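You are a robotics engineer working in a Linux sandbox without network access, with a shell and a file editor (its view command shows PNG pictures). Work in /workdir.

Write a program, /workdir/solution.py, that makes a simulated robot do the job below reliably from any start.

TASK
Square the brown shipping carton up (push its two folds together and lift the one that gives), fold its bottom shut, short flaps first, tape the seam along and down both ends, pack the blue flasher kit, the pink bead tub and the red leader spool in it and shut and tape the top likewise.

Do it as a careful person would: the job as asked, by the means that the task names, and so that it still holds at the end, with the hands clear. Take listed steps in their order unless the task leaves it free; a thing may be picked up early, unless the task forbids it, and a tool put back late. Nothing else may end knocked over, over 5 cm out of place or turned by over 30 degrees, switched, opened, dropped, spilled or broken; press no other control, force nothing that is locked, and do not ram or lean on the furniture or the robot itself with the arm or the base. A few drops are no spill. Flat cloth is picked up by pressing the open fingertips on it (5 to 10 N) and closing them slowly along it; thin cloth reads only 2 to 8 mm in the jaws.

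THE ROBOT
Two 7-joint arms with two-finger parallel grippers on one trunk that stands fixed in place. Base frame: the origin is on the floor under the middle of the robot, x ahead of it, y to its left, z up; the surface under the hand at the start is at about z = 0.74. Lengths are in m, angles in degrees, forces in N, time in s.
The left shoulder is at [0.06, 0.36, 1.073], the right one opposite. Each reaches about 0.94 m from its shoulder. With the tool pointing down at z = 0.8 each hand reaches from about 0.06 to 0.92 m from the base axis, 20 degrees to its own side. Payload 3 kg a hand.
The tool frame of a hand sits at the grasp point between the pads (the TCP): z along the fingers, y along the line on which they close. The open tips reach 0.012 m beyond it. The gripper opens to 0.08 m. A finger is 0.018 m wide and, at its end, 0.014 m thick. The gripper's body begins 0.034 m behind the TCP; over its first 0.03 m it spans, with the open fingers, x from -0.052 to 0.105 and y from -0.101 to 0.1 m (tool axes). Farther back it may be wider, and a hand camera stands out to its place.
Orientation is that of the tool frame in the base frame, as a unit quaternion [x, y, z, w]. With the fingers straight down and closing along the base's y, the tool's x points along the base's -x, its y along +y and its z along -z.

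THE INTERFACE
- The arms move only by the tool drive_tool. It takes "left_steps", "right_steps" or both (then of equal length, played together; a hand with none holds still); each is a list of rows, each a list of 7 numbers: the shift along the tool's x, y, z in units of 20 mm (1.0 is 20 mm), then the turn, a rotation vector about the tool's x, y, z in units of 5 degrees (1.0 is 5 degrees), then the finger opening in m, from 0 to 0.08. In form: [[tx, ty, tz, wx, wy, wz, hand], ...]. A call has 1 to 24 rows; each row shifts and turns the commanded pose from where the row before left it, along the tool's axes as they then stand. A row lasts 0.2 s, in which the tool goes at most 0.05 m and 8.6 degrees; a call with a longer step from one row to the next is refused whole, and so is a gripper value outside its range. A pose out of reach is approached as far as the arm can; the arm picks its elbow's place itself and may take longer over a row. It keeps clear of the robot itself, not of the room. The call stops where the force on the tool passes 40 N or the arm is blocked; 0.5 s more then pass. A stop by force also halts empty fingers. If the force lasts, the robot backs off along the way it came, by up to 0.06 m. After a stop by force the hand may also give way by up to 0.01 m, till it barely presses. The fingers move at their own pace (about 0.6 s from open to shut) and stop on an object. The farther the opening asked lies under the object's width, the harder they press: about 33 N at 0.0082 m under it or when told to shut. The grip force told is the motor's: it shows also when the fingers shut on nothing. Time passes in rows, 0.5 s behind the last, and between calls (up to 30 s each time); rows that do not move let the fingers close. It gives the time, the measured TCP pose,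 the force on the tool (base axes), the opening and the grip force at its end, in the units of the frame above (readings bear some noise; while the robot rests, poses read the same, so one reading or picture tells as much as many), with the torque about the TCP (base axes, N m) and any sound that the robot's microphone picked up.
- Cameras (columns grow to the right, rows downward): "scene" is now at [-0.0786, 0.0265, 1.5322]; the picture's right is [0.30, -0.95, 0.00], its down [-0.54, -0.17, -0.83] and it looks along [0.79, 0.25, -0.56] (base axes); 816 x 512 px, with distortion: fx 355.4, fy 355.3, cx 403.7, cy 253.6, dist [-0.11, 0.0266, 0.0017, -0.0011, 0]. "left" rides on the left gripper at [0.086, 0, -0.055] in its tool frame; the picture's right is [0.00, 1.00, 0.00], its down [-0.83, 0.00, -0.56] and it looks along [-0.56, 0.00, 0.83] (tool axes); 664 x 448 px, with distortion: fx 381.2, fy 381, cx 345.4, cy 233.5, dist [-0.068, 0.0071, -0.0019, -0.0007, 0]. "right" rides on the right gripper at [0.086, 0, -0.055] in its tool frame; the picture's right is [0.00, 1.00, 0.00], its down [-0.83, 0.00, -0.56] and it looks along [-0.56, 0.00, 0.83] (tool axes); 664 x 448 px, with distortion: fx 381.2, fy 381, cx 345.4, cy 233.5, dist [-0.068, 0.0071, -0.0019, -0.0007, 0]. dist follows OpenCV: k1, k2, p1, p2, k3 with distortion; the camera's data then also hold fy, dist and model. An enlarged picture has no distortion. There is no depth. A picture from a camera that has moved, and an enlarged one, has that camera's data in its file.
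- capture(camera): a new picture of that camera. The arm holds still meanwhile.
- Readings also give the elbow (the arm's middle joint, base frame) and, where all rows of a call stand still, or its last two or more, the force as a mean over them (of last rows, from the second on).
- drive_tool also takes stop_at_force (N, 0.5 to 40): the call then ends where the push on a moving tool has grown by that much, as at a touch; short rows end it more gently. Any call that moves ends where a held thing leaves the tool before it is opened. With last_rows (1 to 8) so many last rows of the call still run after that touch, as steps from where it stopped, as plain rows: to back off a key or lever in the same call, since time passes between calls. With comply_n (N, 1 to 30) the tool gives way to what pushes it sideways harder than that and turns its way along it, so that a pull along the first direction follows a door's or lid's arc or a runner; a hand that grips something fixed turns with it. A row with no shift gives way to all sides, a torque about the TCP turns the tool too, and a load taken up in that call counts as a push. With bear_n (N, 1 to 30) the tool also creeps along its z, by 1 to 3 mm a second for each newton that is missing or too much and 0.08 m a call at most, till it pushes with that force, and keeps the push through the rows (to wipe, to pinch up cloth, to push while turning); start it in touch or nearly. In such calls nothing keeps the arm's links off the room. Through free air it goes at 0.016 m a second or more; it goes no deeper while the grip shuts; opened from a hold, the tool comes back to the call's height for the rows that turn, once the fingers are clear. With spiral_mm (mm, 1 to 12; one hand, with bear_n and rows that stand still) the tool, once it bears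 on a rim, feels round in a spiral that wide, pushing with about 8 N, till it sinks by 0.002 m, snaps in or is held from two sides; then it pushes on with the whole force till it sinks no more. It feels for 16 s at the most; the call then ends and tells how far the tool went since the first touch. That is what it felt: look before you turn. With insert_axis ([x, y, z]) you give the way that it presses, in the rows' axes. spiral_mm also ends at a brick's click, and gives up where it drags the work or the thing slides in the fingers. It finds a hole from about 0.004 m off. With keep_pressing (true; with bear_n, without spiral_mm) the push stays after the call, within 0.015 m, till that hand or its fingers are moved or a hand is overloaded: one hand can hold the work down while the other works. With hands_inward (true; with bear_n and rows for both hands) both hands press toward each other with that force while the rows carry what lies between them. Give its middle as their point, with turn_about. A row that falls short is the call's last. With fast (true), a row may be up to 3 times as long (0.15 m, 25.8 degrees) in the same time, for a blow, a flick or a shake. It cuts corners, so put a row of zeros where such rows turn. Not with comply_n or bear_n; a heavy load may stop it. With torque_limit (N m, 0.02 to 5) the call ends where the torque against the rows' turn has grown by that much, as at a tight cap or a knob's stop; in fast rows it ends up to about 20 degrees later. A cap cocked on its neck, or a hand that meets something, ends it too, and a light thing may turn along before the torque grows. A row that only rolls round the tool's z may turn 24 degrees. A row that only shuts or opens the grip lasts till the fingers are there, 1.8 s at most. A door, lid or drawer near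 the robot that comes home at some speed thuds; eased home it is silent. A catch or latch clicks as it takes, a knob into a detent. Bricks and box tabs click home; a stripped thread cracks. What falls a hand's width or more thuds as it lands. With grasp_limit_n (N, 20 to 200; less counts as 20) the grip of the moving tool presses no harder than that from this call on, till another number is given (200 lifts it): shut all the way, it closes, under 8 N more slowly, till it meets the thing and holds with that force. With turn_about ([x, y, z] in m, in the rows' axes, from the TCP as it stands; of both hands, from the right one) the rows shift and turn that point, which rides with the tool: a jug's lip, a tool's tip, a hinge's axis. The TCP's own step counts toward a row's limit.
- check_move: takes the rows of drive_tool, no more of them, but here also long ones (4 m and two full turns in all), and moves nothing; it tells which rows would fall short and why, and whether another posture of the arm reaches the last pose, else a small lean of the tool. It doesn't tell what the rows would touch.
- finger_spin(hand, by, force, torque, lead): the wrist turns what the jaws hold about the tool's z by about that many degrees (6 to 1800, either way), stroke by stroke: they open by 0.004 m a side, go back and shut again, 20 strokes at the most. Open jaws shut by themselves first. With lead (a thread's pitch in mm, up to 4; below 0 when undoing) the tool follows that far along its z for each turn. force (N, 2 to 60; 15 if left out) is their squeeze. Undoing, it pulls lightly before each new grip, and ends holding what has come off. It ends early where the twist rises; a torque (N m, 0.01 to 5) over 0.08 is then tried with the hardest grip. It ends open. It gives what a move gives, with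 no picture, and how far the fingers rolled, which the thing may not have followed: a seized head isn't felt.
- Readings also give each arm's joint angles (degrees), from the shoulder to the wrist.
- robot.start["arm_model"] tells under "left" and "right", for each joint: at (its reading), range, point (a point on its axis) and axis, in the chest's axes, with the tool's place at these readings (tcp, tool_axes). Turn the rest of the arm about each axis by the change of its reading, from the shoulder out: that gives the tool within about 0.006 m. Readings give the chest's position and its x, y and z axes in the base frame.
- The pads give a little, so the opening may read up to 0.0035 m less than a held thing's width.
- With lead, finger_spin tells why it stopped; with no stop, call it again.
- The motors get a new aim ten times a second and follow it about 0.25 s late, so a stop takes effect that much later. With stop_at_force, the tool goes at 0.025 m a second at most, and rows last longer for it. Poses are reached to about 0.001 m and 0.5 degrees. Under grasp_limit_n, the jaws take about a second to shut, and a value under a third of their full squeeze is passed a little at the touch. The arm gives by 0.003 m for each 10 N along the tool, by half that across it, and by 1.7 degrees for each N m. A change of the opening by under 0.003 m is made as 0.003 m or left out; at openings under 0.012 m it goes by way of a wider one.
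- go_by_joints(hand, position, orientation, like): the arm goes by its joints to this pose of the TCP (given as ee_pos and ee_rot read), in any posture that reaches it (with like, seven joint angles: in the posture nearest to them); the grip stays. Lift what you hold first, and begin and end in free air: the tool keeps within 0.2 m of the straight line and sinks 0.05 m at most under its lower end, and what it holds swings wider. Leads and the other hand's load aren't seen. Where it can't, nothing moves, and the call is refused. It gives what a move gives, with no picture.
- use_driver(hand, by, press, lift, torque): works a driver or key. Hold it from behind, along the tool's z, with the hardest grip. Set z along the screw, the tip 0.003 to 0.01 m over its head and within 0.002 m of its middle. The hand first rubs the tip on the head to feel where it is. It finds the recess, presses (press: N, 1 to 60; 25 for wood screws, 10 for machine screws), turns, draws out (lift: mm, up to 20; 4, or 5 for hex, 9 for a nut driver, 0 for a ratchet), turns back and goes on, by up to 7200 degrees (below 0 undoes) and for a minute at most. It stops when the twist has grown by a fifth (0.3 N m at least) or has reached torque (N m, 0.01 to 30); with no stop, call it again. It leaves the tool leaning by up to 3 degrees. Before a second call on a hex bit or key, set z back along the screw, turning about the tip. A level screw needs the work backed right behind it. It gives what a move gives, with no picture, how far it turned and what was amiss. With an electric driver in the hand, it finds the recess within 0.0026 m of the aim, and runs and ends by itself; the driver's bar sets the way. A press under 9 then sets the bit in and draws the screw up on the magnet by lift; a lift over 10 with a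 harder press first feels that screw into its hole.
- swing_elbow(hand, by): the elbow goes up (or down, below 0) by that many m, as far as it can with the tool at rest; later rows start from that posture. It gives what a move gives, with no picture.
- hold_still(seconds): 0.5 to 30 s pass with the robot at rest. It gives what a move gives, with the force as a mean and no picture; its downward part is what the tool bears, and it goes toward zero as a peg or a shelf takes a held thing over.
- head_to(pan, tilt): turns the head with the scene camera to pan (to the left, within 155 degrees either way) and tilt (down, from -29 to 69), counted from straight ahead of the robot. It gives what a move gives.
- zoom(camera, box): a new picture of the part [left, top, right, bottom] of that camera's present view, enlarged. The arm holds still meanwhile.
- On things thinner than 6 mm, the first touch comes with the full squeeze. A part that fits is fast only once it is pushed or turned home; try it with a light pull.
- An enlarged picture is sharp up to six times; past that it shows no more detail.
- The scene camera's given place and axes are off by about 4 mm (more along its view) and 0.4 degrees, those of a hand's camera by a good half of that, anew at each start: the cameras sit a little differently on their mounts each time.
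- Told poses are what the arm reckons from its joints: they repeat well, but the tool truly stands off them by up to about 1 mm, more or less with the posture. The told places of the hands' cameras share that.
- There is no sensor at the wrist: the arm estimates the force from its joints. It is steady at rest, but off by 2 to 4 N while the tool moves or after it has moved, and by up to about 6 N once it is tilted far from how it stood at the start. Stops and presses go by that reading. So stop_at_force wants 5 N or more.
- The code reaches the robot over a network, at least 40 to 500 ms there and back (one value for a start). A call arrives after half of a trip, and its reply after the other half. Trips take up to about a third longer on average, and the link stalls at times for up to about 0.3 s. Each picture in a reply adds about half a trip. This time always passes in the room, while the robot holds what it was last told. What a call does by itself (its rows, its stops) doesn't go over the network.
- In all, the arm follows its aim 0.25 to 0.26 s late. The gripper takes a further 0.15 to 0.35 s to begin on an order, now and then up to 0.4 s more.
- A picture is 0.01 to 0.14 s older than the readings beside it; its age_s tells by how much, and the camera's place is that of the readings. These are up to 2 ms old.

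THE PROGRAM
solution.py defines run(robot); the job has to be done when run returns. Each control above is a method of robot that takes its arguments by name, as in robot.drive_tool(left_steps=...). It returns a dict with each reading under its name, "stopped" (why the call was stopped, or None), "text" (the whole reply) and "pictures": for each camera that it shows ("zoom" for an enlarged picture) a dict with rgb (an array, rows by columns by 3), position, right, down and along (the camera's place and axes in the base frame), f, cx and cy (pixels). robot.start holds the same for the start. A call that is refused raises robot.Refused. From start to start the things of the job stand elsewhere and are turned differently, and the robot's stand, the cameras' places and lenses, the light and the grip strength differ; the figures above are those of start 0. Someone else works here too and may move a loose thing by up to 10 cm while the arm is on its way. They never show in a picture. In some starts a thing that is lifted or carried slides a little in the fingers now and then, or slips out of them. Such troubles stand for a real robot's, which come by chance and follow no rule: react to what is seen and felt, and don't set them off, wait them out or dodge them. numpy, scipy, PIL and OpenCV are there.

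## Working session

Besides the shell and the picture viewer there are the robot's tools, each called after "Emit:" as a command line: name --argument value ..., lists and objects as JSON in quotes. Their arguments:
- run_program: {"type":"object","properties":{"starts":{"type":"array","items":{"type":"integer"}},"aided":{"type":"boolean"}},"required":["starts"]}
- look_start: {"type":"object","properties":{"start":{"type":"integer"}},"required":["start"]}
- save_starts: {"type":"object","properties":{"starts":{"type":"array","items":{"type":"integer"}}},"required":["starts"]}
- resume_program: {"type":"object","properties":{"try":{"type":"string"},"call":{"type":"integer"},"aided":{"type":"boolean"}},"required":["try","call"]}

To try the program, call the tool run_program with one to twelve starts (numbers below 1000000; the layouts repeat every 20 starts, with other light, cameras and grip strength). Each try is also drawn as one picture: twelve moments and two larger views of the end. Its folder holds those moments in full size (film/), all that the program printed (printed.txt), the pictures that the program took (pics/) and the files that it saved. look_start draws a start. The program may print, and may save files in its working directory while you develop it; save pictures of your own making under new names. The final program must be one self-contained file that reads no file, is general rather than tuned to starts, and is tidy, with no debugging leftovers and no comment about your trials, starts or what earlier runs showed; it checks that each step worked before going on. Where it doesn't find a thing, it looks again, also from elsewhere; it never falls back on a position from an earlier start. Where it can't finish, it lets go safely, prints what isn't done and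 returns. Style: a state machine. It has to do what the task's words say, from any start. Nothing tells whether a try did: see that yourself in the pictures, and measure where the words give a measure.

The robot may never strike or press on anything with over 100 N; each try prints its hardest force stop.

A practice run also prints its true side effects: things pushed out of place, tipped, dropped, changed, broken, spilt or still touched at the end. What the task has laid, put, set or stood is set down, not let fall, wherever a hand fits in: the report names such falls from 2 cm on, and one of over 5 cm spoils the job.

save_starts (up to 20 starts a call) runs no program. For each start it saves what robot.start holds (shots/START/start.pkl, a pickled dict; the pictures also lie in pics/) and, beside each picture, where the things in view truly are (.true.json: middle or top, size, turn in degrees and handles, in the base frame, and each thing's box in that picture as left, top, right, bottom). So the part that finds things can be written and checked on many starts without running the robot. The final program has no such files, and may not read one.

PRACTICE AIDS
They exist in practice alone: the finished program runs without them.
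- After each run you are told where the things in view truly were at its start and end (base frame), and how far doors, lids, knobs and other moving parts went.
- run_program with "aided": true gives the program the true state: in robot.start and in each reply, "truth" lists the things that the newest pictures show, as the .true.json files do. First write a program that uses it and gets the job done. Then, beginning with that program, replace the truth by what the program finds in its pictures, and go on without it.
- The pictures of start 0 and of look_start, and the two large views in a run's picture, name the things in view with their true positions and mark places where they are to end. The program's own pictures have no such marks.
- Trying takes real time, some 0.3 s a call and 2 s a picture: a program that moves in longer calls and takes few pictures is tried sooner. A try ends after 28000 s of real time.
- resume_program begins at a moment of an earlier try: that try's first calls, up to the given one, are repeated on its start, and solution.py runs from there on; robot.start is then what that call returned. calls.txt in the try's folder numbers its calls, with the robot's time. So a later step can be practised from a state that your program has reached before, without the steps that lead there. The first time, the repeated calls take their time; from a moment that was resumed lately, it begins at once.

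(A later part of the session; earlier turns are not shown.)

```bash
cd /workdir && cat src/c_skills.py
```

```text
# ---------------------------------------------------------------- handling the carton

def steps(start, end, size):
    """Values from just after start to end, at most size apart."""
    return np.linspace(start, end, math.ceil(abs(end - start) / size) + 1)[1:]


def raised(pose, by):
    return (pose[0] + by * Z, *pose[1:])


def press(arms, hand, pose, force, deepest=0.02):
    """Lower the hand along pose(depth) until it bears down with that force; tells the depth."""
    depth, free = 0.0, min(arms.force(hand)[2], 3)
    while (missing := force + free - arms.force(hand)[2]) > 1.5:
        depth += min(0.005, missing / 3000)
        if depth > deepest:
            raise Trouble("there is nothing to press on")
        arms.move(hand, pose(depth), step=0.003)
    return depth


def grasp(arms, hand, pose, width, force):
    """Go gently down around a thing of that width and shut the fingers on it."""
    arms.move(hand, (*raised(pose, 0.04), min(0.08, width + 0.03)))
    if arms.move(hand, pose, step=0.005, stop_at_force=10):
        raise Trouble("something is under the fingers")
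    arms.grip(hand, 0.0, grasp_limit_n=force)
    arms.wait(0.7)
    if abs(arms.width(hand) - width) > 0.006:
        arms.grip(hand, min(0.08, arms.width(hand) + 0.02))
        raise Trouble("the fingers did not shut on what they should")


def drag(arms, flat, end):
    """Press the open left fingertips on the flat carton and draw it to another place."""
    def on(place, z):
        return place(-0.03, 0, 0.022 + z), tool(-Z, place.u), 0.07

    arms.go(left=on(flat, 0.13))
    arms.go(left=on(flat, 0.002), step=0.025)
    depth = press(arms, "left", lambda d: on(flat, 0.002 - d), 7)
    arms.go(left=[on(flat.toward(end, k), 0.002 - depth) for k in steps(0, 1, 0.06)])
    arms.go(left=on(end, 0.06))


def upper_crease(tube, angle):
    """The inside of the lying carton's upper right crease, when its short walls stand at that angle."""
    return tube(-INNER_L - 2 * INNER_W * cos(angle), 0, BOARD + 2 * INNER_W * sin(angle))


def corner_at(tube, point, tilt):
    """The open right hand across the creases, with the tip of its right finger at a point."""
    R = tool(leaning(tube.u, tilt), -tube.w)
    return point - R @ [0, -0.0175, 0.012], R, 0.035


def open_carton(arms, flat, skew, higher):
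    """Push the two folds together, lift the right one and take it past square, so that the walls stay upright.

    The folds only give when the fingertips push on them at the height of their creases.
    """
    u = flat.u

    def on_fold(side, angle, gap=None, z=0.0):
        inward = np.interp(angle, [8, 30, 84], [0.011, 0.004, 0.002]) if gap is None else -gap
        if side < 0:
            return corner_at(flat, upper_crease(flat, angle) + inward * u + (z + higher + np.interp(angle, [2, 8], [0, 0.002])) * Z, 10)
        R = tool(leaning(-u, np.interp(angle, [40, 58, 80], [7, 18, 33])), u)
        return flat(INNER_L - inward, 0, z + np.interp(angle, [40, 58, 80], [0.0048, 0.009, 0.016])) - R @ [-0.009, 0, 0.012], R, 0.04

    def on_top(angle, depth):
        return corner_at(flat, upper_crease(flat, angle) + 0.002 * u + (0.002 - depth) * Z, 4)

    start = skew if skew > 8 else 2
    arms.both(lambda s, z: on_fold(s, start, 0.012, z), [0.13, 0.04])
    if arms.both(lambda s, z: on_fold(s, start, 0.012, z), [0], step=0.007, stop_at_force=12):
        raise Trouble("the carton is under the fingers")
    arms.both(on_fold, [start], step=0.003)
    arms.go(right=on_fold(-1, max(start, 8)), step=0.003)
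    arms.both(on_fold, [a for a in (*steps(8, 34, 1.5), *steps(34, 84, 2.5)) if a > start])
    arms.go(right=on_top(84, 0), turn=2)
    depth = press(arms, "right", lambda d: on_top(84, d), 18)
    arms.go(left=[arms.shifted("left", 0.02 * u + 0.04 * Z), (flat(0.22, 0.03, 0.25), tool(-Z, u))])
    bend(arms, on_top, depth, 84, 133.5)


def bend(arms, on_top, depth, start, peak):
    """Take the walls to the peak angle with the hand that presses on the top, and let them come back."""
    def eased(angle):
        return on_top(angle, depth - np.interp(abs(angle - 90), [12, 32], [0, 0.005]))

    arms.go(right=[eased(a) for a in steps(start, peak, 3)])
    arms.wait(5)
    arms.go(right=[on_top(a, depth - 0.012) for a in steps(peak, 90, 4)])
    arms.go(right=arms.shifted("right", 0.08 * Z))


def square_up(arms, tube, skew, peak):
    """Bend the lying carton's walls to the peak angle by pressing on its top."""
    def on_top(angle, depth):
        return corner_at(tube, upper_crease(tube, angle) + (0.01 if peak > 90 else 0.165) * tube.u + (0.005 - depth) * Z, 0)

    arms.go(right=on_top(skew, -0.1))
    arms.go(right=on_top(skew, 0), step=0.025)
    depth = press(arms, "right", lambda d: on_top(skew, d), 16)
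    bend(arms, on_top, depth, skew, peak)


def pinch(side, middle, u, half, tilt, lean):
    """Shut fingers on an end wall, tipped toward it by tilt; lean turns the hand about the line between the hands."""
    w, out = np.cross(u, Z), side * u
    R = tool(leaning(w, lean) * cos(tilt) - out * sin(tilt), -w * cos(lean) - Z * sin(lean))
    return tip_on(R, middle + half * out, out) + 0.014 * sin(tilt) * leaning(w, lean), R, 0.0


def carry(arms, hold, beside, shares):
    """Take the carton by its end walls and move it: hold(side, share of the way, half gap) tells the hands' poses.

    The hands come from, and go to, just over beside(side, share).
    """
    tight = OUT_L - 0.0025
    arms.both(lambda s, _: raised(beside(s, 0), 0.07), [0])
    arms.both(lambda s, _: hold(s, 0, 0.128), [0])
    arms.both(lambda s, _: hold(s, 0, tight), [0], step=0.004)
    arms.both(lambda s, k: raised(hold(s, k, tight), min(0.002, 0.03 * k)), shares)
    arms.both(lambda s, _: hold(s, 1, tight), [0], step=0.002)
    arms.both(lambda s, _: hold(s, 1, 0.128), [0], step=0.005)
    arms.both(lambda s, _: raised(beside(s, 1), 0.07), [0])


def tip_over(arms, grip, edge, end, turn, lean):
    """Tip the carton by a quarter turn over one of its lower edges, which glides to end meanwhile."""
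    def hold(side, share, half):
        place = edge.toward(end, share)
        Q = rot(Z, azimuth(place.u) - azimuth(edge.u)) @ rot(edge.u, turn * share)
        return pinch(side, place.at + Q @ (grip - edge.at), place.u, half, 65, lean - turn * share)

    carry(arms, hold, partial(hold, half=0.16), steps(0, 1, 0.03))


def slide(arms, box, end, hinge):
    """Turn and slide the carton with its upper flaps folded in."""
    def hold(side, share, half, nearer=0.0):
        place = box.toward(end, share)
        return pinch(side, place(0, 0.035 - nearer, hinge - 0.012), place.u, half, *((24, 20) if side > 0 else (18, -38)))

    carry(arms, hold, lambda side, share: hold(side, share, 0.132, 0.05 if side > 0 else 0), steps(0, 1, 0.05))


def flap_push(R, crease, out, angle, radius, clear=0.0):
    """Shut fingers on the outside of a flap that stands at angle (inward from upright) on its crease."""
    normal = out * cos(angle) + Z * sin(angle)
    point = crease + radius * (Z * cos(angle) - out * sin(angle)) + (BOARD / 2 + clear) * normal
    return tip_on(R, point, normal), R, 0.0


def fold_short_flaps(arms, box, hinge):
    """Fold both short flaps in together, and well past level, so that they spring back less."""
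    def push(side, angle, clear=0.0):
        R = tool(leaning(-side * box.u, np.interp(angle, [60, 90, 115], [45, 55, 45])), -box.w)
        return flap_push(R, box(side * HALF_L, -0.006 * side, hinge - SHORT_DROP), side * box.u, angle,
                         np.interp(angle, [60, 90, 115], [0.06, 0.042, 0.034]), clear)

    arms.both(lambda s, _: (push(s, 0, 0.03)[0] + 0.07 * Z, *push(s, 0)[1:]), [0])
    arms.both(lambda s, _: push(s, 0, 0.012), [0])
    arms.both(push, [0, *steps(0, 60, 4)])
    arms.both(push, steps(60, 118, 4))
    arms.wait(5)
    arms.both(lambda s, a: push(s, a, 0.003), steps(118, 50, 6))
    arms.go(arms.shifted("left", 0.09 * Z + 0.05 * box.u), arms.shifted("right", 0.09 * Z - 0.05 * box.u))


def fold_long_flaps(arms, box, hinge, angles):
    """The right hand turns the far long flap in by its end, which also keeps the carton in place.

    The left hand holds the short flaps down until they are under that flap, and then folds the near one.
    """
    def by_end(angle, opening=0.0, back=0.0):
        up = Z * cos(angle) - box.w * sin(angle)
        R = tool(box.u * sin(80) - up * cos(80), up)
        return box(-0.1, HALF_W, hinge) + 0.055 * up - back * R[:, 2], R, opening

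    def on_short_flaps(z, w=0.003):
        R = tool(leaning(box.w, 20), box.w)
        return box(0, w, hinge + z) - R @ [-0.009, 0, 0.012], R, 0.08

    def near(angle, clear=0.0):
        return flap_push(tool(leaning(box.w, 20), box.u), box(-0.02, -HALF_W, hinge), -box.w, angle, 0.063, clear)

    def far(angle, clear=0.0):
        return flap_push(tool(leaning(box.u, 55), box.u), box(-0.09, HALF_W, hinge), box.w, angle, 0.06, clear)

    outside, start = np.clip(angles, -16, 38) - [10, 0]
    arms.go([on_short_flaps(0.2), on_short_flaps(0.11)], [raised(by_end(start, 0.06, 0.08), 0.08), by_end(start, 0.06, 0.05)])
    arms.go(right=by_end(start, 0.06), step=0.015)
    arms.grip("right", 0.0, grasp_limit_n=25)
    arms.wait(0.7)
    if arms.width("right") < 0.0008:
        raise Trouble("the fingers missed the far flap")
    arms.go(left=on_short_flaps(0.04))
    arms.go(left=on_short_flaps(-0.0075), step=0.006)
    arms.go(right=[by_end(a) for a in steps(start, 42, 4)])
    arms.go(left=on_short_flaps(0.008), step=0.005)
    arms.go(left=[on_short_flaps(0.033, -0.002), on_short_flaps(0.12, -0.05)])
    arms.go(right=[by_end(a) for a in steps(42, 60, 4)])
    arms.go(left=[raised(near(outside, 0.012), 0.06), near(outside, 0.012)])
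    arms.go(left=[near(a) for a in steps(outside, 45, 4)])
    arms.go(left=[*(near(a) for a in steps(45, 90, 4)), near(90, -0.004)])
    arms.go(right=[by_end(a) for a in steps(60, 42, 6)])
    arms.grip("right", 0.025)
    arms.go(right=by_end(42, 0.025, 0.04), step=0.015)
    arms.go(right=[raised(by_end(42, 0.0, 0.04), 0.05), raised(far(30, 0.005), 0.02), far(30, 0.005)])
    arms.go(right=[far(a) for a in steps(30, 90, 5)])
    arms.wait(5)
    arms.both(lambda s, a: (near if s > 0 else far)(a, 0.003), steps(90, 36, 6))
    arms.go(arms.shifted("left", 0.1 * Z - 0.03 * box.w), arms.shifted("right", 0.1 * Z - 0.05 * box.u))


def long_flap_hand(box, side):
    """Axes and outward direction for working both long flaps at once: the left hand has the near one."""
    return tool(leaning(-side * box.u, 20), side * box.u), -side * box.w


def spread_long_flaps(arms, box, hinge):
    """Bend both long flaps outward, so that a hand fits into the carton."""
    def push(side, angle, clear=0.0):
        R, out = long_flap_hand(box, side)
        normal = -out * cos(angle) + Z * sin(angle)
        point = box(0.025 * side, 0, hinge) + out * HALF_W + 0.06 * (Z * cos(angle) + out * sin(angle))
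        return tip_on(R, point + (BOARD / 2 + clear) * normal, normal), R, 0.0

    arms.both(lambda s, _: (push(s, 0, 0.008)[0] + 0.07 * Z, *push(s, 0)[1:]), [0])
    arms.both(lambda s, _: push(s, 0, 0.008), [0])
    arms.both(push, steps(-4, 40, 4))
    arms.both(push, steps(40, 92, 4))
    arms.wait(4)
    arms.both(lambda s, a: push(s, a, 0.003), steps(92, 30, 6))
    arms.go(arms.shifted("left", 0.1 * Z), arms.shifted("right", 0.1 * Z))


def raise_long_flaps(arms, box, hinge):
    """Push the spread long flaps back by their edges, until they stay about upright."""
    def push(side, angle, clear=0.0):
        R, out = long_flap_hand(box, side)
        edge = box(0.025 * side, 0, hinge) + out * (HALF_W + FLAP * sin(angle)) + Z * FLAP * cos(angle)
        return edge + out * (0.016 + clear) - 0.014 * Z - 0.012 * R[:, 2], R, 0.0

    arms.both(lambda s, _: (push(s, 65, 0.008)[0] + 0.1 * Z, *push(s, 0)[1:]), [0])
    arms.both(lambda s, _: push(s, 65, 0.008), [0])
    arms.both(push, steps(65, 0, 4))
    arms.both(lambda s, a: push(s, a, 0.004), steps(0, 40, 6))
    arms.go(arms.shifted("left", 0.08 * Z), arms.shifted("right", 0.08 * Z))


# ---------------------------------------------------------------- taping

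def gun_axes(gun):
    return rot(Z, azimuth(gun.u))


GUN_HOLD = tool(leaning(X, 18), -X)  # the handle rests against the hand camera, so that the nose cannot droop
ELBOW_OUT = (-45, 55, 65, 65, 20, 110, 75)  # joint angles that keep the right arm away from the left one while it tapes


def gun_grasp(gun, z=0.0):
    return gun(z=GUN_HEIGHT + z) + gun_axes(gun) @ GUN_GRIP, gun_axes(gun) @ GUN_HOLD


def over_gun(gun, z):
    """The open hand upright over the handle, where its camera shows both handle and roll."""
    return gun_grasp(gun, z)[0], gun_axes(gun) @ DOWN, 0.08


def take_gun(arms, gun, lift):
    grasp(arms, "right", gun_grasp(gun), GUN.width, 200)
    arms.go(right=gun_grasp(gun, lift), step=0.03)


def lay_gun(arms, end, lift, via):
    arms.go(right=[arms.shifted("right", max(0, gun_grasp(end, lift)[0][2] - arms.aim["right"][0][2]) * Z),
                   gun_grasp(via, lift), gun_grasp(end, 0.015)], step=0.03, turn=6)
    arms.go(right=gun_grasp(end), step=0.005)
    arms.grip("right", 0.05)
    arms.go(right=gun_grasp(end, 0.15))


def tape_seam(arms, box, hinge, firmer=0.0):
    """Roll the tape up one end wall, along the seam and down the other end wall, and cut it there.

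    The roller is pressed on the walls by twisting the hand. A weak grip yields to that, so it has to go on twisting.
    """
    top, t, length = hinge + BOARD / 2, -box.u, 2 * OUT_L
    in_hand = GUN_ROLLER - GUN_GRIP
    twist = np.interp(arms.reading["right_grip_force"], [21, 26, 32], [15, 6, 0]) + firmer

    def gun(along, z, lean, twisted=0.0, aside=0.0):
        """The roller's middle from the seam's start; lean tips the handle back."""
        G = tool(box.w, t * sin(lean) - Z * cos(lean))
        return box(OUT_L - along, aside, top + z) - G @ in_hand, rot(box.w, -twisted) @ G @ GUN_HOLD, 0.0

    def roll(*path, step=0.005, turn=2.0):
        arms.sounds.clear()
        arms.go(right=[gun(*p) for p in path], step=step, turn=turn)

    def on_both_flaps(z, opening):
        return box(-0.03, 0, top + 0.012 + z), tool(-Z, rot(Z, -10) @ t), opening

    def on_near_flap(z):
        R = tool(rot(box.w, -12) @ leaning(box.w, 27), -box.w)
        return box(0, -0.06, top + z) - R @ [0.009, 0, 0.012], R, 0.0

    arms.go_by_joints("right", *gun(0.01, 0.25 - top, 0, 0, 0.17)[:2], like=ELBOW_OUT)
    arms.go(left=[on_both_flaps(0.2, 0.06), on_both_flaps(0.11, 0.06)])
    arms.go(left=on_both_flaps(0.06, 0.06))
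    arms.go(left=on_both_flaps(0.02, 0.06), step=0.008)
    arms.go(left=[on_both_flaps(0.008, 0.035), on_both_flaps(-0.012, 0.035)], step=0.003)
    arms.go(right=[gun(0.01, 0.25 - top, 0, 0, 0.17), gun(-0.04, 0.03, 4, 0, 0.03), gun(-0.03, -TAPE_DOWN, 4)], step=0.03, turn=6)
    roll((-0.008, -TAPE_DOWN, 4), (-0.008, -TAPE_DOWN, 4, 3 + 0.4 * twist), (-0.008, 0.002, 4, 3.5 + twist), step=0.004, turn=1)
    clear = ROLLER_RADIUS + 0.006 + 0.0006 * twist
    roll((-0.008, clear - 0.008, 4, 3), (0.008, clear, 4))
    depth = press(arms, "right", lambda d: gun(0.008, clear - d, 4), 11, 0.03)
    in_hand = in_hand + (clear - depth - 0.0075) * X  # the gun does not always sit alike in the fingers
    roll((0.03, 0.008, 0))
    p, R = arms.aim["left"]
    arms.go(left=[(p + 0.045 * Z, R), (p + 0.06 * Z - 0.09 * box.w, R), on_near_flap(0.04), on_near_flap(0.008)])
    arms.go(left=on_near_flap(-0.006), step=0.003)
    roll((0.12, 0.008, -10), (length - 0.03, 0.0065, -45), (length - 0.005, 0.006, -60), step=0.007, turn=4)
    wall, low = length + ROLLER_RADIUS - 0.004, -TAPE_DOWN + 0.0004 * twist
    roll((length + 0.005, 0.006, -60), (length + 0.014, 0.002, -60), (wall, -0.006, -60), (wall, -0.006, -60, -2 - 0.5 * twist), turn=1)
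    roll((wall, low, -60, -2.5 - twist), step=0.004)
    for lean in (-50, -46, -42, -38, -34):
        roll((wall, low, lean, -2 - twist), turn=4)
        if "snap" in arms.sounds:
            break
    roll((wall, low, lean), (length + 0.05, -0.04, -35), step=0.01, turn=4)
    arms.go(on_near_flap(0.14), gun(length + 0.03, 0.05, -20, 0, 0.05), step=0.03, turn=6)


# ---------------------------------------------------------------- packing

PACK_TILT = 25
CARRY_HEIGHT = 0.21


def item_grasp(model, at, toward, z=0.0):
    """The left hand on a thing, tipped toward its camera's side so that the camera clears the carton's rim."""
    R = tool(leaning(toward, PACK_TILT), toward)
    offset = 0.014 if model.radius > model.width / 2 else 0.0
    tips = 0.018 if model.stance == "rolling" else model.height - 0.017
    return at + offset * toward + (tips + z) * Z - 0.012 * R[:, 2], R


def grasp_directions(seen, views):
    """The ways to turn the hand for a thing, those with the most room for the fingers, the hand and the wrist first."""
    at, half = seen.place.at, seen.model.width / 2
    taken = ~bare_table(views) & (plan_view(views, MAT, 0)[1] > 0) & (GRID[..., 0] > table_corner(views)[0])
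    tall = cv2.morphologyEx(taken.astype(np.uint8), cv2.MORPH_OPEN, np.ones((15, 15)))

    def cost(toward):
        hand = Place(at, toward)
        fingers = within(hand, (-0.02, 0.02), (-half - 0.026, half + 0.026)) & ~within(hand, (-1, 1), (-half - 0.008, half + 0.008))
        body = within(hand, (-0.09, 0.02), (-0.11, 0.11)) | within(hand, (-0.17, 0.1), (-0.05, 0.05))
        return 4 * taken[fingers].mean() + 4 * tall[body].mean() + (wrap(azimuth(toward) - 170) / 180) ** 2

    turns = range(0, 360, 15 if seen.model.stance == "upright" else 180)
    return sorted((heading(seen.pose[2] + turn) for turn in turns), key=cost)


def lower_item(arms, model, at, toward):
    """Carry the thing in the left hand to a point, lower it until it rests, let it go and lift the hand out."""
    def above(z):
        return item_grasp(model, at, toward, z)

    high = above(TABLE + CARRY_HEIGHT - at[2])
    arms.go(left=[arms.shifted("left", max(0, high[0][2] - arms.aim["left"][0][2]) * Z), high], step=0.03)
    arms.go(left=above(0.08), step=0.015)
    arms.go(left=above(-0.003), step=0.005, stop_at_force=7)
    arms.grip("left", min(0.08, model.width + 0.016))
    arms.go(left=raised(high, 0.03), step=0.02)
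```

```bash
cd /workdir && cat src/d_job.py
```

```text
# ---------------------------------------------------------------- the job

class Bench:
    """Where each part of the job is done. It follows from the table's corner and from how far right the things to pack lie."""

    def __init__(self, front, right, things):
        y = np.clip(things - 0.28, -0.25, -0.11)
        work_y = max(y, np.interp(front, [0.295, 0.395], [-0.22, -0.16]))
        self.flat = Place(spot(max(front + 0.15, 0.46), y), Y)
        self.work = Place(spot(max(front + 0.12, 0.45), work_y), Y)
        self.laid = Place(spot(max(front + 0.229, 0.579), work_y), Y)
        self.taping = Place(spot(np.interp(front, [0.245, 0.395], [0.42, 0.525]), np.interp(front, [0.345, 0.395], [-0.205, -0.18])),
                            heading(np.interp(front, [0.245, 0.395], [45, 28])))
        self.gun = Place(spot(max(front + 0.15, 0.43), max(min(y - 0.45, -0.6), right + 0.05)), heading(-20))


class Job:
    """A state machine. Each state looks whether its aim is reached; if so it names the next state, if not it acts and comes again."""

    MOST_VISITS = 9
    MOST_STRIPS = 3
    SLOTS = dict(zip(ITEMS, (-0.002, -0.03, 0.03)))  # across the carton; the round things go on top of the kit

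    def __init__(self, robot):
        self.arms = Arms(robot)
        self.eyes = Eyes(self.arms)
        self.earlier = [View(camera, picture) for camera, picture in robot.start["pictures"].items()]
        self.undone = ["square the carton up", "fold the bottom shut", "tape the bottom", *(f"pack the {name}" for name in ITEMS),
                       "fold the top shut", "tape the top", "put the tape gun back"]
        self.up = "bottom"         # the carton's side that is being shut
        self.strips = 0            # of tape on that side
        self.floor = 0.004         # the height in the carton at which the next thing comes to rest
        self.bench = self.gun = self.gun_home = None
        self.put_down = {}         # for each hand, how it gets rid of what it holds
        self.visits = Counter()
        self.retries = 0           # earlier visits to the present state

    def run(self):
        state = self.survey
        while state:
            key = state.__name__, self.up, sum(step.startswith("pack") for step in self.undone)
            self.retries = self.visits[key]
            self.visits[key] += 1
            try:
                if self.retries >= self.MOST_VISITS:
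                    raise Stuck(f"{state.__name__} keeps failing")
                state = state()
            except Trouble as trouble:
                print(f"{state.__name__}: {trouble}")
                self.let_go()
            except Stuck as reason:
                print(f"Giving up: {reason}")
                self.let_go()
                state = self.return_gun if self.gun_home and state != self.return_gun else None
        print("Not done: " + "; ".join(self.undone) if self.undone else "The carton is packed and taped.")

    # ------------------------------------------------------------ shared by the states

    def done(self, step):
        self.undone = [s for s in self.undone if s != step]

    def let_go(self):
        """Get the hands clear, an empty one first; a hand that holds something sets it down."""
        arms = self.arms
        loaded = [hand for hand in HANDS if arms.holds(hand)]
        self.withdraw([hand for hand in HANDS if hand not in loaded])
        for hand in loaded:
            with suppress(Trouble):
                self.eyes.stand_back(next(h for h in HANDS if h != hand))
                self.put_down[hand]()
            with suppress(Trouble):
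                if arms.holds(hand):
                    arms.move(hand, arms.shifted(hand, (TABLE + 0.02 - arms.aim[hand][0][2]) * Z), step=0.005, stop_at_force=8)
            self.withdraw([hand])

    def withdraw(self, hands):
        """Open the fingers a little if they are on something, and draw the hands back along them and up."""
        arms = self.arms
        for hand in hands:
            with suppress(Trouble):
                if arms.opening[hand] == 0 and arms.width(hand) > 0.0008:
                    arms.grip(hand, min(0.08, arms.width(hand) + 0.02))
                arms.move(hand, arms.shifted(hand, -0.03 * arms.aim[hand][1][:, 2]), step=0.015)
        arms.rise(hands)

    def carton(self, *stances):
        return self.eyes.find("carton", [CARTON[stance] for stance in stances or [self.up]])

    def confirm(self, hand, seen, hover):
        """Look at a thing from just above it, for someone may have moved it meanwhile; tells where it is."""
        self.arms.move(hand, hover)
        now = sight(seen.model, [self.eyes.capture(hand, 3)], seen.pose)
        if now.fit < 0.55 or np.linalg.norm(now.place.at - seen.place.at) > 0.025:
            raise Trouble("the thing is no longer where it was")
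        return now.place

    def find_gun(self):
        self.arms.go(right=over_gun(Place(self.gun(-0.03), self.gun.u), 0.22))
        views = [self.eyes.capture("right", 2)]
        if (seen := sight(GUN, views, [*self.gun.at[:2], azimuth(self.gun.u)])).fit < 0.7:
            seen = search([GUN], views) or self.eyes.find("tape gun", [GUN])
        self.gun = seen.place
        return seen

    def pick_gun(self, seen, lift):
        self.gun = self.confirm("right", seen, [over_gun(seen.place, z) for z in (0.18, 0.085)])
        self.gun_home = self.gun_home or self.gun
        self.put_down["right"] = partial(lay_gun, self.arms, self.gun, lift, self.gun)
        take_gun(self.arms, self.gun, lift)

    def move_gun(self, seen, end):
        """Carry the gun just over the table, along its front edge."""
        self.pick_gun(seen, 0.015)
        via = Place(spot(self.bench.gun.at[0] + 0.01, np.clip(self.gun_home.at[1] - 0.09, *sorted((self.gun.at[1], end.at[1])))), heading(-5))
        lay_gun(self.arms, end, 0.015, via)
        self.gun = end

    # ------------------------------------------------------------ states

    def survey(self):
        self.eyes.mounts = dict.fromkeys(CAMERAS, np.zeros(6))
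        self.eyes.calibrate(self.carton("lying"), self.earlier)
        corner = table_corner(self.eyes.views + self.earlier)
        things = [self.eyes.find(name, models) for name, models in ITEMS.items()]
        self.gun = self.eyes.find("tape gun", [GUN]).place
        self.bench = Bench(*corner, min(np.vstack(seen.model.bodies(seen.pose))[:, 1].min() for seen in things))
        self.eyes.middle = self.bench.work.at
        return self.make_room

    def make_room(self):
        seen = self.find_gun()
        if seen.place.near(self.bench.gun, 0.03, 15):
            return self.draw_out
        self.move_gun(seen, self.bench.gun)
        return self.make_room

    def draw_out(self):
        flat = self.carton("lying").place
        if flat.near(self.bench.flat, 0.025, 8):
            return self.open_up
        drag(self.arms, flat, self.bench.flat)
        return self.draw_out

    def open_up(self):
        seen = self.carton("lying")
        if seen.skew > 55:
            return self.square
        if seen.skew < 10 and not seen.place.near(self.bench.flat, 0.04, 12):
            return self.draw_out
        open_carton(self.arms, seen.place, seen.skew, (0, 0.0012, -0.0008)[self.retries % 3])
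        return self.open_up

    def square(self):
        seen = self.carton("lying")
        if abs(seen.skew - 90) < (2.5 if self.retries < 4 else 5):
            return self.stand_up
        if seen.skew <= 55:
            return self.open_up
        square_up(self.arms, seen.place, seen.skew, min(134, 124 + 2 * (90 - seen.skew)) if seen.skew < 90 else 76)
        return self.square

    def stand_up(self):
        seen = self.carton("lying", "bottom")
        if seen.model.stance == "bottom":
            self.done("square the carton up")
            return self.fold_short
        if abs(seen.skew - 90) > 5:
            return self.square
        tube, work = seen.place, self.bench.work
        tip_over(self.arms, tube(-0.135 * cos(seen.skew) / sin(seen.skew), -0.035, 0.135), tube.shifted(WALL / 2 + FLAP - 0.001),
                 work.shifted(-OUT_W), 90, 10)
        return self.stand_up

    def fold_short(self):
        fold_short_flaps(self.arms, self.carton().place, HINGE[self.up])
        if min(self.carton().short_flaps) < 20:
            raise Trouble("a short flap did not stay folded")
        return self.fold_long

    def fold_long(self):
        seen = self.carton()
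        if min(seen.long_flaps) > 38:
            self.done(f"fold the {self.up} shut")
            return self.turn_for_tape
        if min(seen.long_flaps) < -30:
            raise_long_flaps(self.arms, seen.place, HINGE[self.up])
        else:
            fold_long_flaps(self.arms, seen.place, HINGE[self.up], seen.long_flaps)
        return self.fold_long

    def turn_for_tape(self):
        box = self.carton().place
        if box.near(self.bench.taping, 0.025, 7):
            return self.tape
        slide(self.arms, box, self.bench.taping, HINGE[self.up])
        return self.turn_for_tape

    def tape(self):
        box = self.carton().place
        if not box.near(self.bench.taping, 0.03, 9):
            return self.turn_for_tape
        seen = self.find_gun()
        if not seen.place.near(self.bench.gun, 0.08, 30):
            self.move_gun(seen, self.bench.gun)
            return self.tape
        self.pick_gun(seen, 0.24)
        self.put_down["right"] = partial(lay_gun, self.arms, self.gun, HINGE[self.up] + 0.225, self.gun)
        tape_seam(self.arms, box, HINGE[self.up], 5 * self.strips)
        self.strips += 1
        return self.lay_gun_aside

    def lay_gun_aside(self):
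        if self.arms.holds("right"):
            self.gun = self.bench.gun
            lay_gun(self.arms, self.gun, 0.24, self.gun)
        elif not (seen := self.find_gun()).place.near(self.bench.gun, 0.04, 20):
            self.move_gun(seen, self.bench.gun)
        else:
            return self.turn_back
        return self.lay_gun_aside

    def turn_back(self):
        box, end = self.carton().place, self.bench.work
        if self.up == "top":
            end = Place(spot(end.at[0], max(end.at[1], self.gun_home.at[1] + 0.27)), Y)
        if box.near(end, 0.025, 7):
            return self.check_tape
        slide(self.arms, box, end, HINGE[self.up])
        return self.turn_back

    def check_tape(self):
        box = self.carton().place
        if max(tape_gaps(self.eyes.views, box, HINGE[self.up])) > 0.007:
            if self.strips >= self.MOST_STRIPS:
                raise Stuck("the tape does not stick all along")
            print(f"check_tape: the tape on the {self.up} has a gap")
            return self.turn_for_tape
        self.done(f"tape the {self.up}")
        self.strips = 0
        return self.lay_down if self.up == "bottom" else self.return_gun

    def lay_down(self):
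        seen = self.carton("bottom", "side")
        if seen.model.stance == "side":
            return self.set_upright
        tip_over(self.arms, seen.place(0, 0.055, 0.16), seen.place.shifted(-OUT_W), self.bench.laid, -90, -78)
        return self.lay_down

    def set_upright(self):
        seen = self.carton("side", "top")
        if seen.model.stance == "top":
            self.up = "top"
            return self.spread
        tip_over(self.arms, seen.place(0, 0.033, 0.135), seen.place.shifted(-WALL / 2 - BOARD / 2), self.bench.work.shifted(OUT_W), -90, -70)
        return self.set_upright

    def spread(self):
        seen = self.carton()
        if max(seen.long_flaps) < -35:
            return self.pack
        spread_long_flaps(self.arms, seen.place, HINGE["top"])
        return self.spread

    def pack(self):
        name = next((name for name in ITEMS if f"pack the {name}" in self.undone), None)
        if not name:
            return self.fold_short
        arms, box, models = self.arms, self.carton().place, ITEMS[name]
        if not (seen := search(models, self.eyes.views)):
            arms.go(left=item_grasp(models[0], box.at, -box.w, 0.25))
            if shows_inside(self.eyes.capture("left"), box, models[0].marks):
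                self.done(f"pack the {name}")
                self.floor = 0.004 + models[0].height
                return self.pack
            seen = self.eyes.find(name, models)
        model, at = seen.model, seen.place.at
        arms.go(left=(at - 0.05 * X + 0.25 * Z, DOWN))
        views = [*self.eyes.views, self.eyes.capture("left")]
        for toward in grasp_directions(seen, views)[:6]:
            hover = [(*item_grasp(model, at, toward, z), 0.08) for z in (0.2, 0.045)]
            if arms.reaches("left", [*hover, item_grasp(model, at, toward)]):
                break
        else:
            raise Stuck(f"the {name} is out of reach")
        place = self.confirm("left", seen, hover)
        if model.stance != "upright":
            toward = place.u * np.sign(place.u @ toward)
        self.put_down["left"] = partial(lower_item, arms, model, place.at, toward)
        grasp(arms, "left", item_grasp(model, place.at, toward), model.width, 20)
        slot = self.SLOTS[name]
        lower_item(arms, model, box(0, slot, self.floor), box.w * np.sign(slot))
        view, bodies = self.eyes.capture("left"), model.bodies([*box(0, slot)[:2], azimuth(box.w)])
        if shows_inside(view, box, model.marks) or coverage(view, [b + self.floor * Z for b in bodies], model.colours) > 0.6:
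            self.done(f"pack the {name}")
            self.floor = max(self.floor, 0.004 + model.height) if name == next(iter(ITEMS)) else self.floor
        return self.pack

    def return_gun(self):
        seen = self.find_gun()
        if not seen.place.near(self.gun_home, 0.02, 10):
            self.move_gun(seen, self.gun_home)
            return self.return_gun
        self.done("put the tape gun back")
        self.arms.rise()
        return None


def run(robot):
    Job(robot).run()
```

```bash
cd /workdir && cat src/b_vision.py
```

```text
# ---------------------------------------------------------------- seeing

# Colours as (log red/green, log blue/green, tolerance), counted from the colour of the table's mat.
MAT = ((0.0, 0.0, 0.14),)
BOARD_BROWN = ((0.43, -0.22, 0.2),)
TAPE_ORANGE = ((0.63, -0.58, 0.25),)
RED = ((1.15, 0.0, 0.35), (0.75, 0.0, 0.2))
BLUE = ((-0.2, 0.55, 0.3), (0.02, 0.38, 0.14))
PINK = ((1.05, 0.48, 0.25), (0.66, 0.3, 0.17))
WHITE = ((0.22, 0.08, 0.11),)

CAMERAS = ("left", "right", "scene")
PLAY = {"left": np.repeat([0.0017, 0.003], 3), "right": np.repeat([0.0017, 0.003], 3), "scene": np.repeat([0.004, 0.007], 3)}  # m, rad


class View:
    """A picture without distortion, as colours, and the camera that took it."""

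    def __init__(self, camera, picture, shrink=1):
        self.camera = camera
        self.position = np.array(picture["position"], float)
        self.axes = np.array([picture[k] for k in ("right", "down", "along")], float)
        self.focal = np.array([picture["f"], picture.get("fy", picture["f"])])
        self.centre = np.array([picture["cx"], picture["cy"]])
        K = np.array([[self.focal[0], 0, self.centre[0]], [0, self.focal[1], self.centre[1]], [0, 0, 1]])
        rgb = cv2.undistort(np.ascontiguousarray(picture["rgb"]), K, np.array(picture.get("dist", [0] * 5), float))
        rgb = cv2.resize(rgb, None, fx=1 / shrink, fy=1 / shrink, interpolation=cv2.INTER_AREA)
        self.focal, self.centre = self.focal / shrink, (self.centre + 0.5) / shrink - 0.5
        light = np.log(cv2.GaussianBlur(rgb.astype(np.float32), (0, 0), 0.6) + 4)
        chroma = light[..., [0, 2]] - light[..., [1]]
        green = (chroma.sum(-1) < -0.2) & (chroma[..., 0] < 0.1)
        self.chroma = chroma - (np.median(chroma[green], 0) if green.mean() > 0.01 else -0.17)
        self.tint = np.linalg.norm(self.chroma, axis=-1).astype(np.float32)
        self.size = np.array(rgb.shape[1::-1])
        self.maps = {}

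    def remounted(self, error):
        """The same picture from a camera that is shifted and turned by error, in its own axes."""
        view = copy.copy(self)
        view.position, view.axes = self.position - error[:3] @ self.axes, Rot.from_rotvec(error[3:]).as_matrix() @ self.axes
        return view

    def shows(self, colours):
        """For each pixel, from 0 to 1, how well it has one of the colours."""
        if colours not in self.maps:
            off = np.min([np.linalg.norm(self.chroma - c[:2], axis=-1) / c[2] for c in colours], 0)
            self.maps[colours] = np.clip(2.5 - 2 * off, 0, 1).astype(np.float32)
        return self.maps[colours]

    def local(self, points):
        return (points - self.position) @ self.axes.T

    def pixel(self, local):
        return local[..., :2] / np.maximum(local[..., 2:], 0.005) * self.focal + self.centre

    def project(self, points):
        return self.pixel(self.local(points))


def sample(image, pixels, outside=0.0):
    """An image's values at a two-dimensional array of pixels."""
    return cv2.remap(image, pixels.astype(np.float32), None, cv2.INTER_LINEAR, borderValue=outside)


def block(corner, *edges):
    return corner + np.array(list(itertools.product((0, 1), repeat=3))) @ np.array(edges)


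def drum(centre, radius, axis):
    """The rims of a cylinder from centre to centre + axis."""
    across = unit(np.cross(axis, [1, 2, 3]))
    turns = np.arange(24)[:, None] * math.pi / 12
    rim = centre + 1.005 * radius * (np.cos(turns) * across + np.sin(turns) * np.cross(unit(axis), across))
    return np.vstack([rim, rim + axis])


def carton_solids(stance, skew, near, far, left, right):
    """Walls and flaps; the angles are those of the flaps on the upper end, or on the near end if the carton lies."""
    across = INNER_W * np.array([-cos(skew), sin(skew), 0])
    corners = [INNER_L * X - across, -INNER_L * X - across, -INNER_L * X + across, INNER_L * X + across]
    solids = []
    for k, angle in enumerate((far, right, near, left)):
        along = corners[(k + 1) % 4] - corners[k]
        gap, crease = SLOT * unit(along), WALL / 2 - (SHORT_DROP if k % 2 else 0)
        out = np.array([-along[1], along[0], 0]) / np.linalg.norm(along)
        solids.append(block(corners[k] - crease * Z, along, 2 * crease * Z, BOARD * out))
        for end, fold in ((Z, angle), (-Z, 90 if stance == "top" else 0)):
            normal = out * cos(fold) + end * sin(fold)
            solids.append(block(corners[k] + gap + crease * end + BOARD / 2 * (out - normal), along - 2 * gap,
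                                FLAP * (end * cos(fold) - out * sin(fold)), BOARD * normal))
    if stance in HINGE:
        return [s + (WALL / 2 + (FLAP - 0.001 if stance == "bottom" else 0)) * Z for s in solids]
    return [(s + across)[:, [0, 2, 1]] + BOARD * Z for s in solids]


def gun_solids():
    """The roll and the handle."""
    section = [(-0.0165 + y * a, 0.028 + z * b) for y in (-1, 1) for z in (-1, 1) for a, b in ((0.011, 0.013), (0.007, 0.017))]
    return [drum(np.array([0.036, 0.01, 0.0045]), 0.0535, 0.0485 * Z), np.array([(x, y, z) for x in (-0.151, -0.025) for y, z in section])]


@dataclass(frozen=True)
class Model:
    """A thing in one of its stances. solids(*form) are convex bodies in its own frame; form is a list of angles."""
    stance: str
    solids: object
    colours: tuple
    height: float
    radius: float
    headings: tuple = (0,)
    forms: tuple = ((),)
    marks: tuple = ()   # the colours that tell it from things of its shape
    width: float = 0.0  # between the fingers

    def bodies(self, pose):
        """The solids in the room, for a pose (x, y, heading, *form)."""
        R = np.array([[cos(pose[2]), sin(pose[2]), 0], [-sin(pose[2]), cos(pose[2]), 0], Z])
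        return [s @ R + spot(*pose[:2]) for s in self.solids(*pose[3:])]


@dataclass
class Sighting:
    """A model laid over the pictures; fit is the share of its outline that agrees with them."""
    model: Model
    pose: np.ndarray
    fit: float

    @property
    def place(self):
        return Place(spot(*self.pose[:2]), heading(self.pose[2]))

    @property
    def skew(self):
        return self.pose[3]

    @property
    def long_flaps(self):
        return self.pose[4:6]

    @property
    def short_flaps(self):
        return self.pose[6:8]


def outline(view, bodies):
    """The bodies' projected hulls, as indices into their stacked corners, and the pixels that they cover."""
    local = view.local(np.vstack(bodies))
    pixels, first = view.pixel(local).astype(np.float32), np.cumsum([0, *map(len, bodies)])
    hulls = [a + cv2.convexHull(pixels[a:b], returnPoints=False)[:, 0] for a, b in zip(first, first[1:]) if local[a:b, 2].min() > 0.005]
    mask = np.zeros(view.size[::-1], np.uint8)
    for hull in hulls:
        cv2.fillConvexPoly(mask, (pixels[hull] * 16).astype(np.int32), 1, shift=4)
    return hulls, mask


def climb(model, views, pose, rounds):
    """Change the pose while that makes the model cover more of its colours and less of anything else."""
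    gains = [view.shows(model.colours) * 1.3 - view.shows(MAT) * 0.7 - 0.3 for view in views]

    def cover(p):
        bodies = model.bodies(p)
        masks = [outline(view, bodies)[1] for view in views]
        return sum(cv2.mean(gain, mask)[0] * cv2.countNonZero(mask) for gain, mask in zip(gains, masks))

    pose = np.array(pose, float)
    best, stride = cover(pose), np.array([model.radius / 4, model.radius / 4, 12, *[24] * (len(pose) - 3)])
    for _ in range(rounds):
        for k in [*range(len(pose))] * 2:
            for way in (1, -1):
                while (score := cover(trial := pose + way * stride * (np.arange(len(pose)) == k))) > best + 0.002 * abs(best):
                    pose, best = trial, score
        stride /= 2
    return pose, best


def edge_points(model, view, pose, reach):
    """Points of the model's outline as pairs of corners with a share, and how far out of it the picture's edge lies."""
    bodies = model.bodies(pose)
    corners = np.vstack(bodies)
    hulls, mask = outline(view, bodies)
    pixels = view.project(corners)
    found = [(i, j, (k + 0.5) / count) for hull in hulls for i, j in zip(hull, np.roll(hull, -1))
             for count in [min(60, round(np.linalg.norm(pixels[j] - pixels[i]) / 5 + 0.2))] for k in range(count)]
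    if not found:
        return None
    i, j, share = map(np.array, zip(*found))
    at = view.project(corners[i] + share[:, None] * (corners[j] - corners[i]))
    normal = (pixels[j] - pixels[i])[:, ::-1] * [1, -1]
    normal /= np.linalg.norm(normal, axis=1)[:, None]
    free = sample(mask, at[:, None] + np.array([[2.5], [4]]) * normal[:, None], 1).max(1) == 0

    def across(image, offsets):
        return sample(image, at[:, None] + offsets[..., None] * normal[:, None])

    offsets = np.arange(-reach - 3, reach + 4.0)
    mat, own = across(view.shows(MAT), offsets), across(view.shows(model.colours), offsets)
    rise = (mat[:, 4:-2] - mat[:, 2:-4]) * mat[:, 6:] * np.maximum(own[:, :-6], own[:, 1:-5])
    rough = offsets[3:-3][np.argmax(rise * (1 - 0.3 * np.abs(offsets[3:-3]) / reach), 1)]
    tint = across(view.tint, rough[:, None] + np.arange(-3.75, 2, 0.5))
    inside = np.maximum(tint[:, :3].mean(1, keepdims=True), 0.25)
    offset = rough - 4 + 0.5 * np.clip(2.5 * tint / inside - 0.85, 0, 1).sum(1)
    telling = free & (np.minimum(mat + own, 1)[:, [0, -1]].min(1) > 0.4)
    return [v[telling] for v in (i, j, share, normal, offset, rise.max(1) > 0.25)]


def refine(model, views, pose, play=0.5):
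    """Move the model's outline onto the pictures' edges, granting the cameras that share of their mounts' play.

    Tells the pose, the share of the outline that agrees with the pictures, and the errors of the mounts.
    """
    n = len(pose)
    nudge = np.array([1e-4, 1e-4, *[0.1] * (n - 2)])
    spread = np.concatenate([[0.05, 0.05, 20], [10] * (n - 3), *(play * PLAY[c] for c in CAMERAS)])
    state, agree = np.zeros(len(spread)), []
    for reach in (12, 8, 6, 4, 4):
        now = pose + state[:n]
        corners = [np.vstack(model.bodies(p)) for p in (now, *(now + np.diag(nudge)))]
        H, g, agree = np.diag(spread ** -2.0), -state / spread ** 2, []
        for view in views:
            mount = n + 6 * CAMERAS.index(view.camera) + np.arange(6)
            view = view.remounted(state[mount])
            if not (points := edge_points(model, view, now, reach)):
                continue
            i, j, share, normal, offset, seen = points
            q, *nudged = [view.local(v[i] + share[:, None] * (v[j] - v[i])) for v in corners]
            moves = [(v - q) / d for v, d in zip(nudged, nudge)] + [0 * q + a for a in np.eye(3)] + [np.cross(a, q) for a in np.eye(3)]
            slope = normal * view.focal / q[:, 2:]
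            slope = np.column_stack([slope, -(slope * q[:, :2]).sum(1) / q[:, 2]])
            J = np.zeros((len(q), len(state)))
            J[:, :n], J[:, mount] = np.split(np.einsum("kpa,pa->pk", np.array(moves), slope), [n], 1)
            weight = seen / (1 + (3 * offset / reach) ** 2) / 2.5 ** 2
            H += J.T @ (weight[:, None] * J)
            g += J.T @ (weight * offset)
            agree += list(seen & (np.abs(offset) < 2.5))
        state += np.linalg.solve(H, g)
    return pose + state[:n], sum(agree) / (len(agree) + 5), dict(zip(CAMERAS, state[n:].reshape(3, 6)))


def plan_view(views, colours, z):
    """Over the table's grid, at a height: in how many of the views each point has the colours, and in how many it lies."""
    pixels = [view.project(GRID + z * Z) for view in views]
    return (sum(sample(view.shows(colours), p) for view, p in zip(views, pixels)),
            sum(((p > 0) & (p < view.size - 1)).all(-1) for view, p in zip(views, pixels)))


def bare_table(views):
    return plan_view(views, MAT, 0)[0] > 0.5


def likely_spots(model, views, count):
    """Where the views show a patch of the model's colours with mat around it, the likeliest first."""
    shown, seen = plan_view(views, model.marks or model.colours, model.height * 0.6)
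    patch = shown / np.maximum(seen, 1) if model.marks else (shown / len(views)) ** 3
    size = model.radius / CELL
    score = cv2.GaussianBlur(patch, (0, 0), 0.5 * size) * cv2.GaussianBlur(1.0 * bare_table(views), (0, 0), 1.5 * size) ** 2
    peaks = (score == cv2.dilate(score, np.ones((7, 7)))) & (score > 0.003)
    return GRID[peaks][np.argsort(-score[peaks])[:count], :2]


def coverage(view, bodies, colours):
    """The share of the bodies' picture that has the colours."""
    return cv2.mean(view.shows(colours), outline(view, bodies)[1])[0]


def sight(model, views, pose):
    """The model fitted from a first guess."""
    pose, fit, _ = refine(model, views, climb(model, views, pose, 4)[0])
    marked = max(coverage(view, model.bodies(pose), model.marks or model.colours) for view in views)
    return Sighting(model, pose, fit * min(1, marked / 0.1))


def search(models, views):
    """The best fit of any of a thing's models anywhere on the table, or None."""
    found = []
    for model in models:
        for at in likely_spots(model, views, 8 if model.marks else 1):
            for form in model.forms:
                start = max((climb(model, views, [*at, h, *form], 1) for h in model.headings), key=lambda climbed: climbed[1])[0]
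                found.append(sight(model, views, start))
    enough = max([GOOD_FIT, *(seen.fit - 0.06 for seen in found)])
    return max((seen for seen in found if seen.fit > enough), key=lambda seen: climb(seen.model, views, seen.pose, 0)[1], default=None)


def table_corner(views):
    """The x at which the table begins, and the y at which it ends on the right."""
    bare, xs, ys = bare_table(views), GRID[:, 0, 0], GRID[0, :, 1]
    front = xs[np.argmax(np.convolve(bare[:, np.abs(ys + 0.1) < 0.3].mean(1) > 0.5, np.ones(4))[3:] == 4)]
    return front, ys[np.argmax(bare[np.abs(xs - front - 0.14) < 0.11].mean(0) > 0.3)]


def tape_gaps(views, box, hinge):
    """The length without tape on the left wall, along the seam and on the right wall: tape is more orange than the board beside it."""
    top, depths = hinge + BOARD / 2, np.arange(0.008, 0.04, 0.002)
    gaps = []
    for normal, line in ((box.u, [box(OUT_L, 0, top - d) for d in depths]), (Z, [box(u, 0, top) for u in np.arange(-0.106, 0.107, 0.002)]),
                         (-box.u, [box(-OUT_L, 0, top - d) for d in depths])):
        view = max(views, key=lambda v: normal @ unit(v.position - line[len(line) // 2]))
        points = np.array(line) + np.array([-0.008, 0.008, -0.05, 0.05])[:, None, None] * box.w
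        orange = sample((view.chroma @ [1, -1]).astype(np.float32), view.project(points))
        gaps.append(0.002 * np.sum(orange[:2].min(0) < np.median(orange[2:]) + 0.25))
    return gaps


def within(place, length, width):
    """The grid's cells in a rectangle: a range along u, and one along w."""
    u, w = (GRID - place.at) @ place.u, (GRID - place.at) @ place.w
    return (length[0] < u) & (u < length[1]) & (width[0] < w) & (w < width[1])


def shows_inside(view, box, marks):
    """Whether a view from above has the marks in the open carton."""
    return plan_view([view], marks, 0.04)[0][within(box, (-INNER_L, INNER_L), (-INNER_W, INNER_W))].sum() * CELL ** 2 > 3e-4


GOOD_FIT = 0.62
CELL = 0.005
GRID = np.stack(np.meshgrid(np.arange(0.15, 1.0, CELL), np.arange(-0.85, 0.6, CELL), TABLE, indexing="ij"), -1)[:, :, 0]

CARDBOARD = BOARD_BROWN + TAPE_ORANGE
FLAP_FORMS = ((90, 0, 0, 0, 0), (90, 0, 0, 65, 65), (90, 50, 50, 88, 88), (90, 90, 90, 90, 90))
CARTON = {
    "lying": Model("lying", lambda skew: carton_solids("lying", np.clip(skew, 2, 150), 0, 0, 0, 0), CARDBOARD, 0.05, 0.15,
                   (70, 110), ((2,), (90,))),
    "bottom": Model("bottom", partial(carton_solids, "bottom"), CARDBOARD, 0.18, 0.12, (40, 90), FLAP_FORMS),
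    "side": Model("side", lambda: carton_solids("side", 90, 90, 90, 90, 90), CARDBOARD, 0.15, 0.12, (90,)),
    "top": Model("top", partial(carton_solids, "top"), CARDBOARD, 0.11, 0.12, (40, 90), (*FLAP_FORMS, (90, -50, -50, 0, 0))),
}
GUN = Model("flat", gun_solids, TAPE_ORANGE + RED, 0.05, 0.06, tuple(range(0, 360, 30)), marks=TAPE_ORANGE, width=0.022)


def brick_models(length, width, height, marks):
    return [Model(stance, lambda w=w, h=h: [block(np.array([-length, -w, 0]) / 2, length * X, w * Y, h * Z)], marks + WHITE, h, 0.04,
                  (0, 45, 90, 135), marks=marks, width=w) for stance, w, h in (("flat", width, height), ("on edge", height, width))]


def drum_models(radius, height, marks):
    model = partial(Model, colours=marks + WHITE, radius=radius, marks=marks, width=2 * radius)
    return [model("upright", lambda: [drum(np.zeros(3), radius, height * Z)], height=height),
            model("rolling", lambda: [drum(np.array([-height / 2, 0, radius]), radius, height * X)], height=2 * radius,
                  headings=(0, 45, 90, 135))]


ITEMS = {
    "blue flasher kit": brick_models(0.12, 0.05, 0.03, BLUE),
    "pink bead tub": drum_models(0.0255, 0.034, PINK),
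    "red leader spool": drum_models(0.028, 0.032, RED),
}


class Eyes:
    """Takes the pictures, allowing for how the cameras truly sit on their mounts."""

    def __init__(self, arms):
        self.arms = arms
        self.mounts = dict.fromkeys(CAMERAS, np.zeros(6))
        self.middle = spot(0.5, -0.08)
        self.views, self.reading = [], None
        arms.call("head_to", pan=0, tilt=50)
        self.overview = self.capture("scene")

    def capture(self, camera, shrink=1):
        """A new view; one from close by is shrunk, for the models are not true to a fraction of a millimetre."""
        return View(camera, self.arms.call("capture", camera=camera)["pictures"][camera], shrink).remounted(self.mounts[camera])

    def zoom(self, at, radius):
        """The scene camera's picture of that much around a point."""
        whole = self.overview
        half = whole.size * min(0.5, radius * whole.focal[0] / whole.local(at)[2] / whole.size[0])
        corner = np.clip(whole.project(at) - half, 0, whole.size - 2 * half)
        reply = self.arms.call("zoom", camera="scene", box=np.r_[corner, corner + 2 * half].astype(int).tolist())
        return View("scene", reply["pictures"]["zoom"]).remounted(self.mounts["scene"])

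    def stand_back(self, hand, aside=0.0):
        """Take the hand high up on its own side of the work, with its camera on it."""
        out = SIDE[hand] * Y
        self.arms.go_by_joints(hand, self.middle + aside * Y + 0.29 * out + 0.41 * Z, tool(leaning(-out, 10), out))

    def look(self, aside=0.0):
        """The work as all three cameras see it."""
        if aside or self.reading is not self.arms.reading:
            self.arms.rise()
            for hand in sorted(HANDS, key=lambda h: -SIDE[h] * aside):
                self.stand_back(hand, aside)
            centre = spot(self.middle[0] + 0.04, -0.04 + aside) + 0.04 * Z
            self.views = [self.capture("left"), self.capture("right"), self.zoom(centre, 0.5 + abs(aside))]
            self.reading = None if aside else self.arms.reading
        return self.views

    def find(self, name, models):
        """Look for a thing, if need be also from further to the left and to the right."""
        for aside in (0.0, 0.15, -0.15):
            if seen := search(models, self.look(aside)):
                return seen
        raise Stuck(f"the {name} is nowhere to be seen")

    def calibrate(self, seen, earlier):
        """Find the errors of the mounts from a thing that all cameras see, in the earlier views too if it lay there then."""
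        _, fit, errors = refine(seen.model, earlier + self.views, seen.pose, 1.0)
        if fit < 0.9:
            _, _, errors = refine(seen.model, self.views, seen.pose, 1.0)
        self.mounts = errors
        self.views = [view.remounted(errors[view.camera]) for view in self.views]
```

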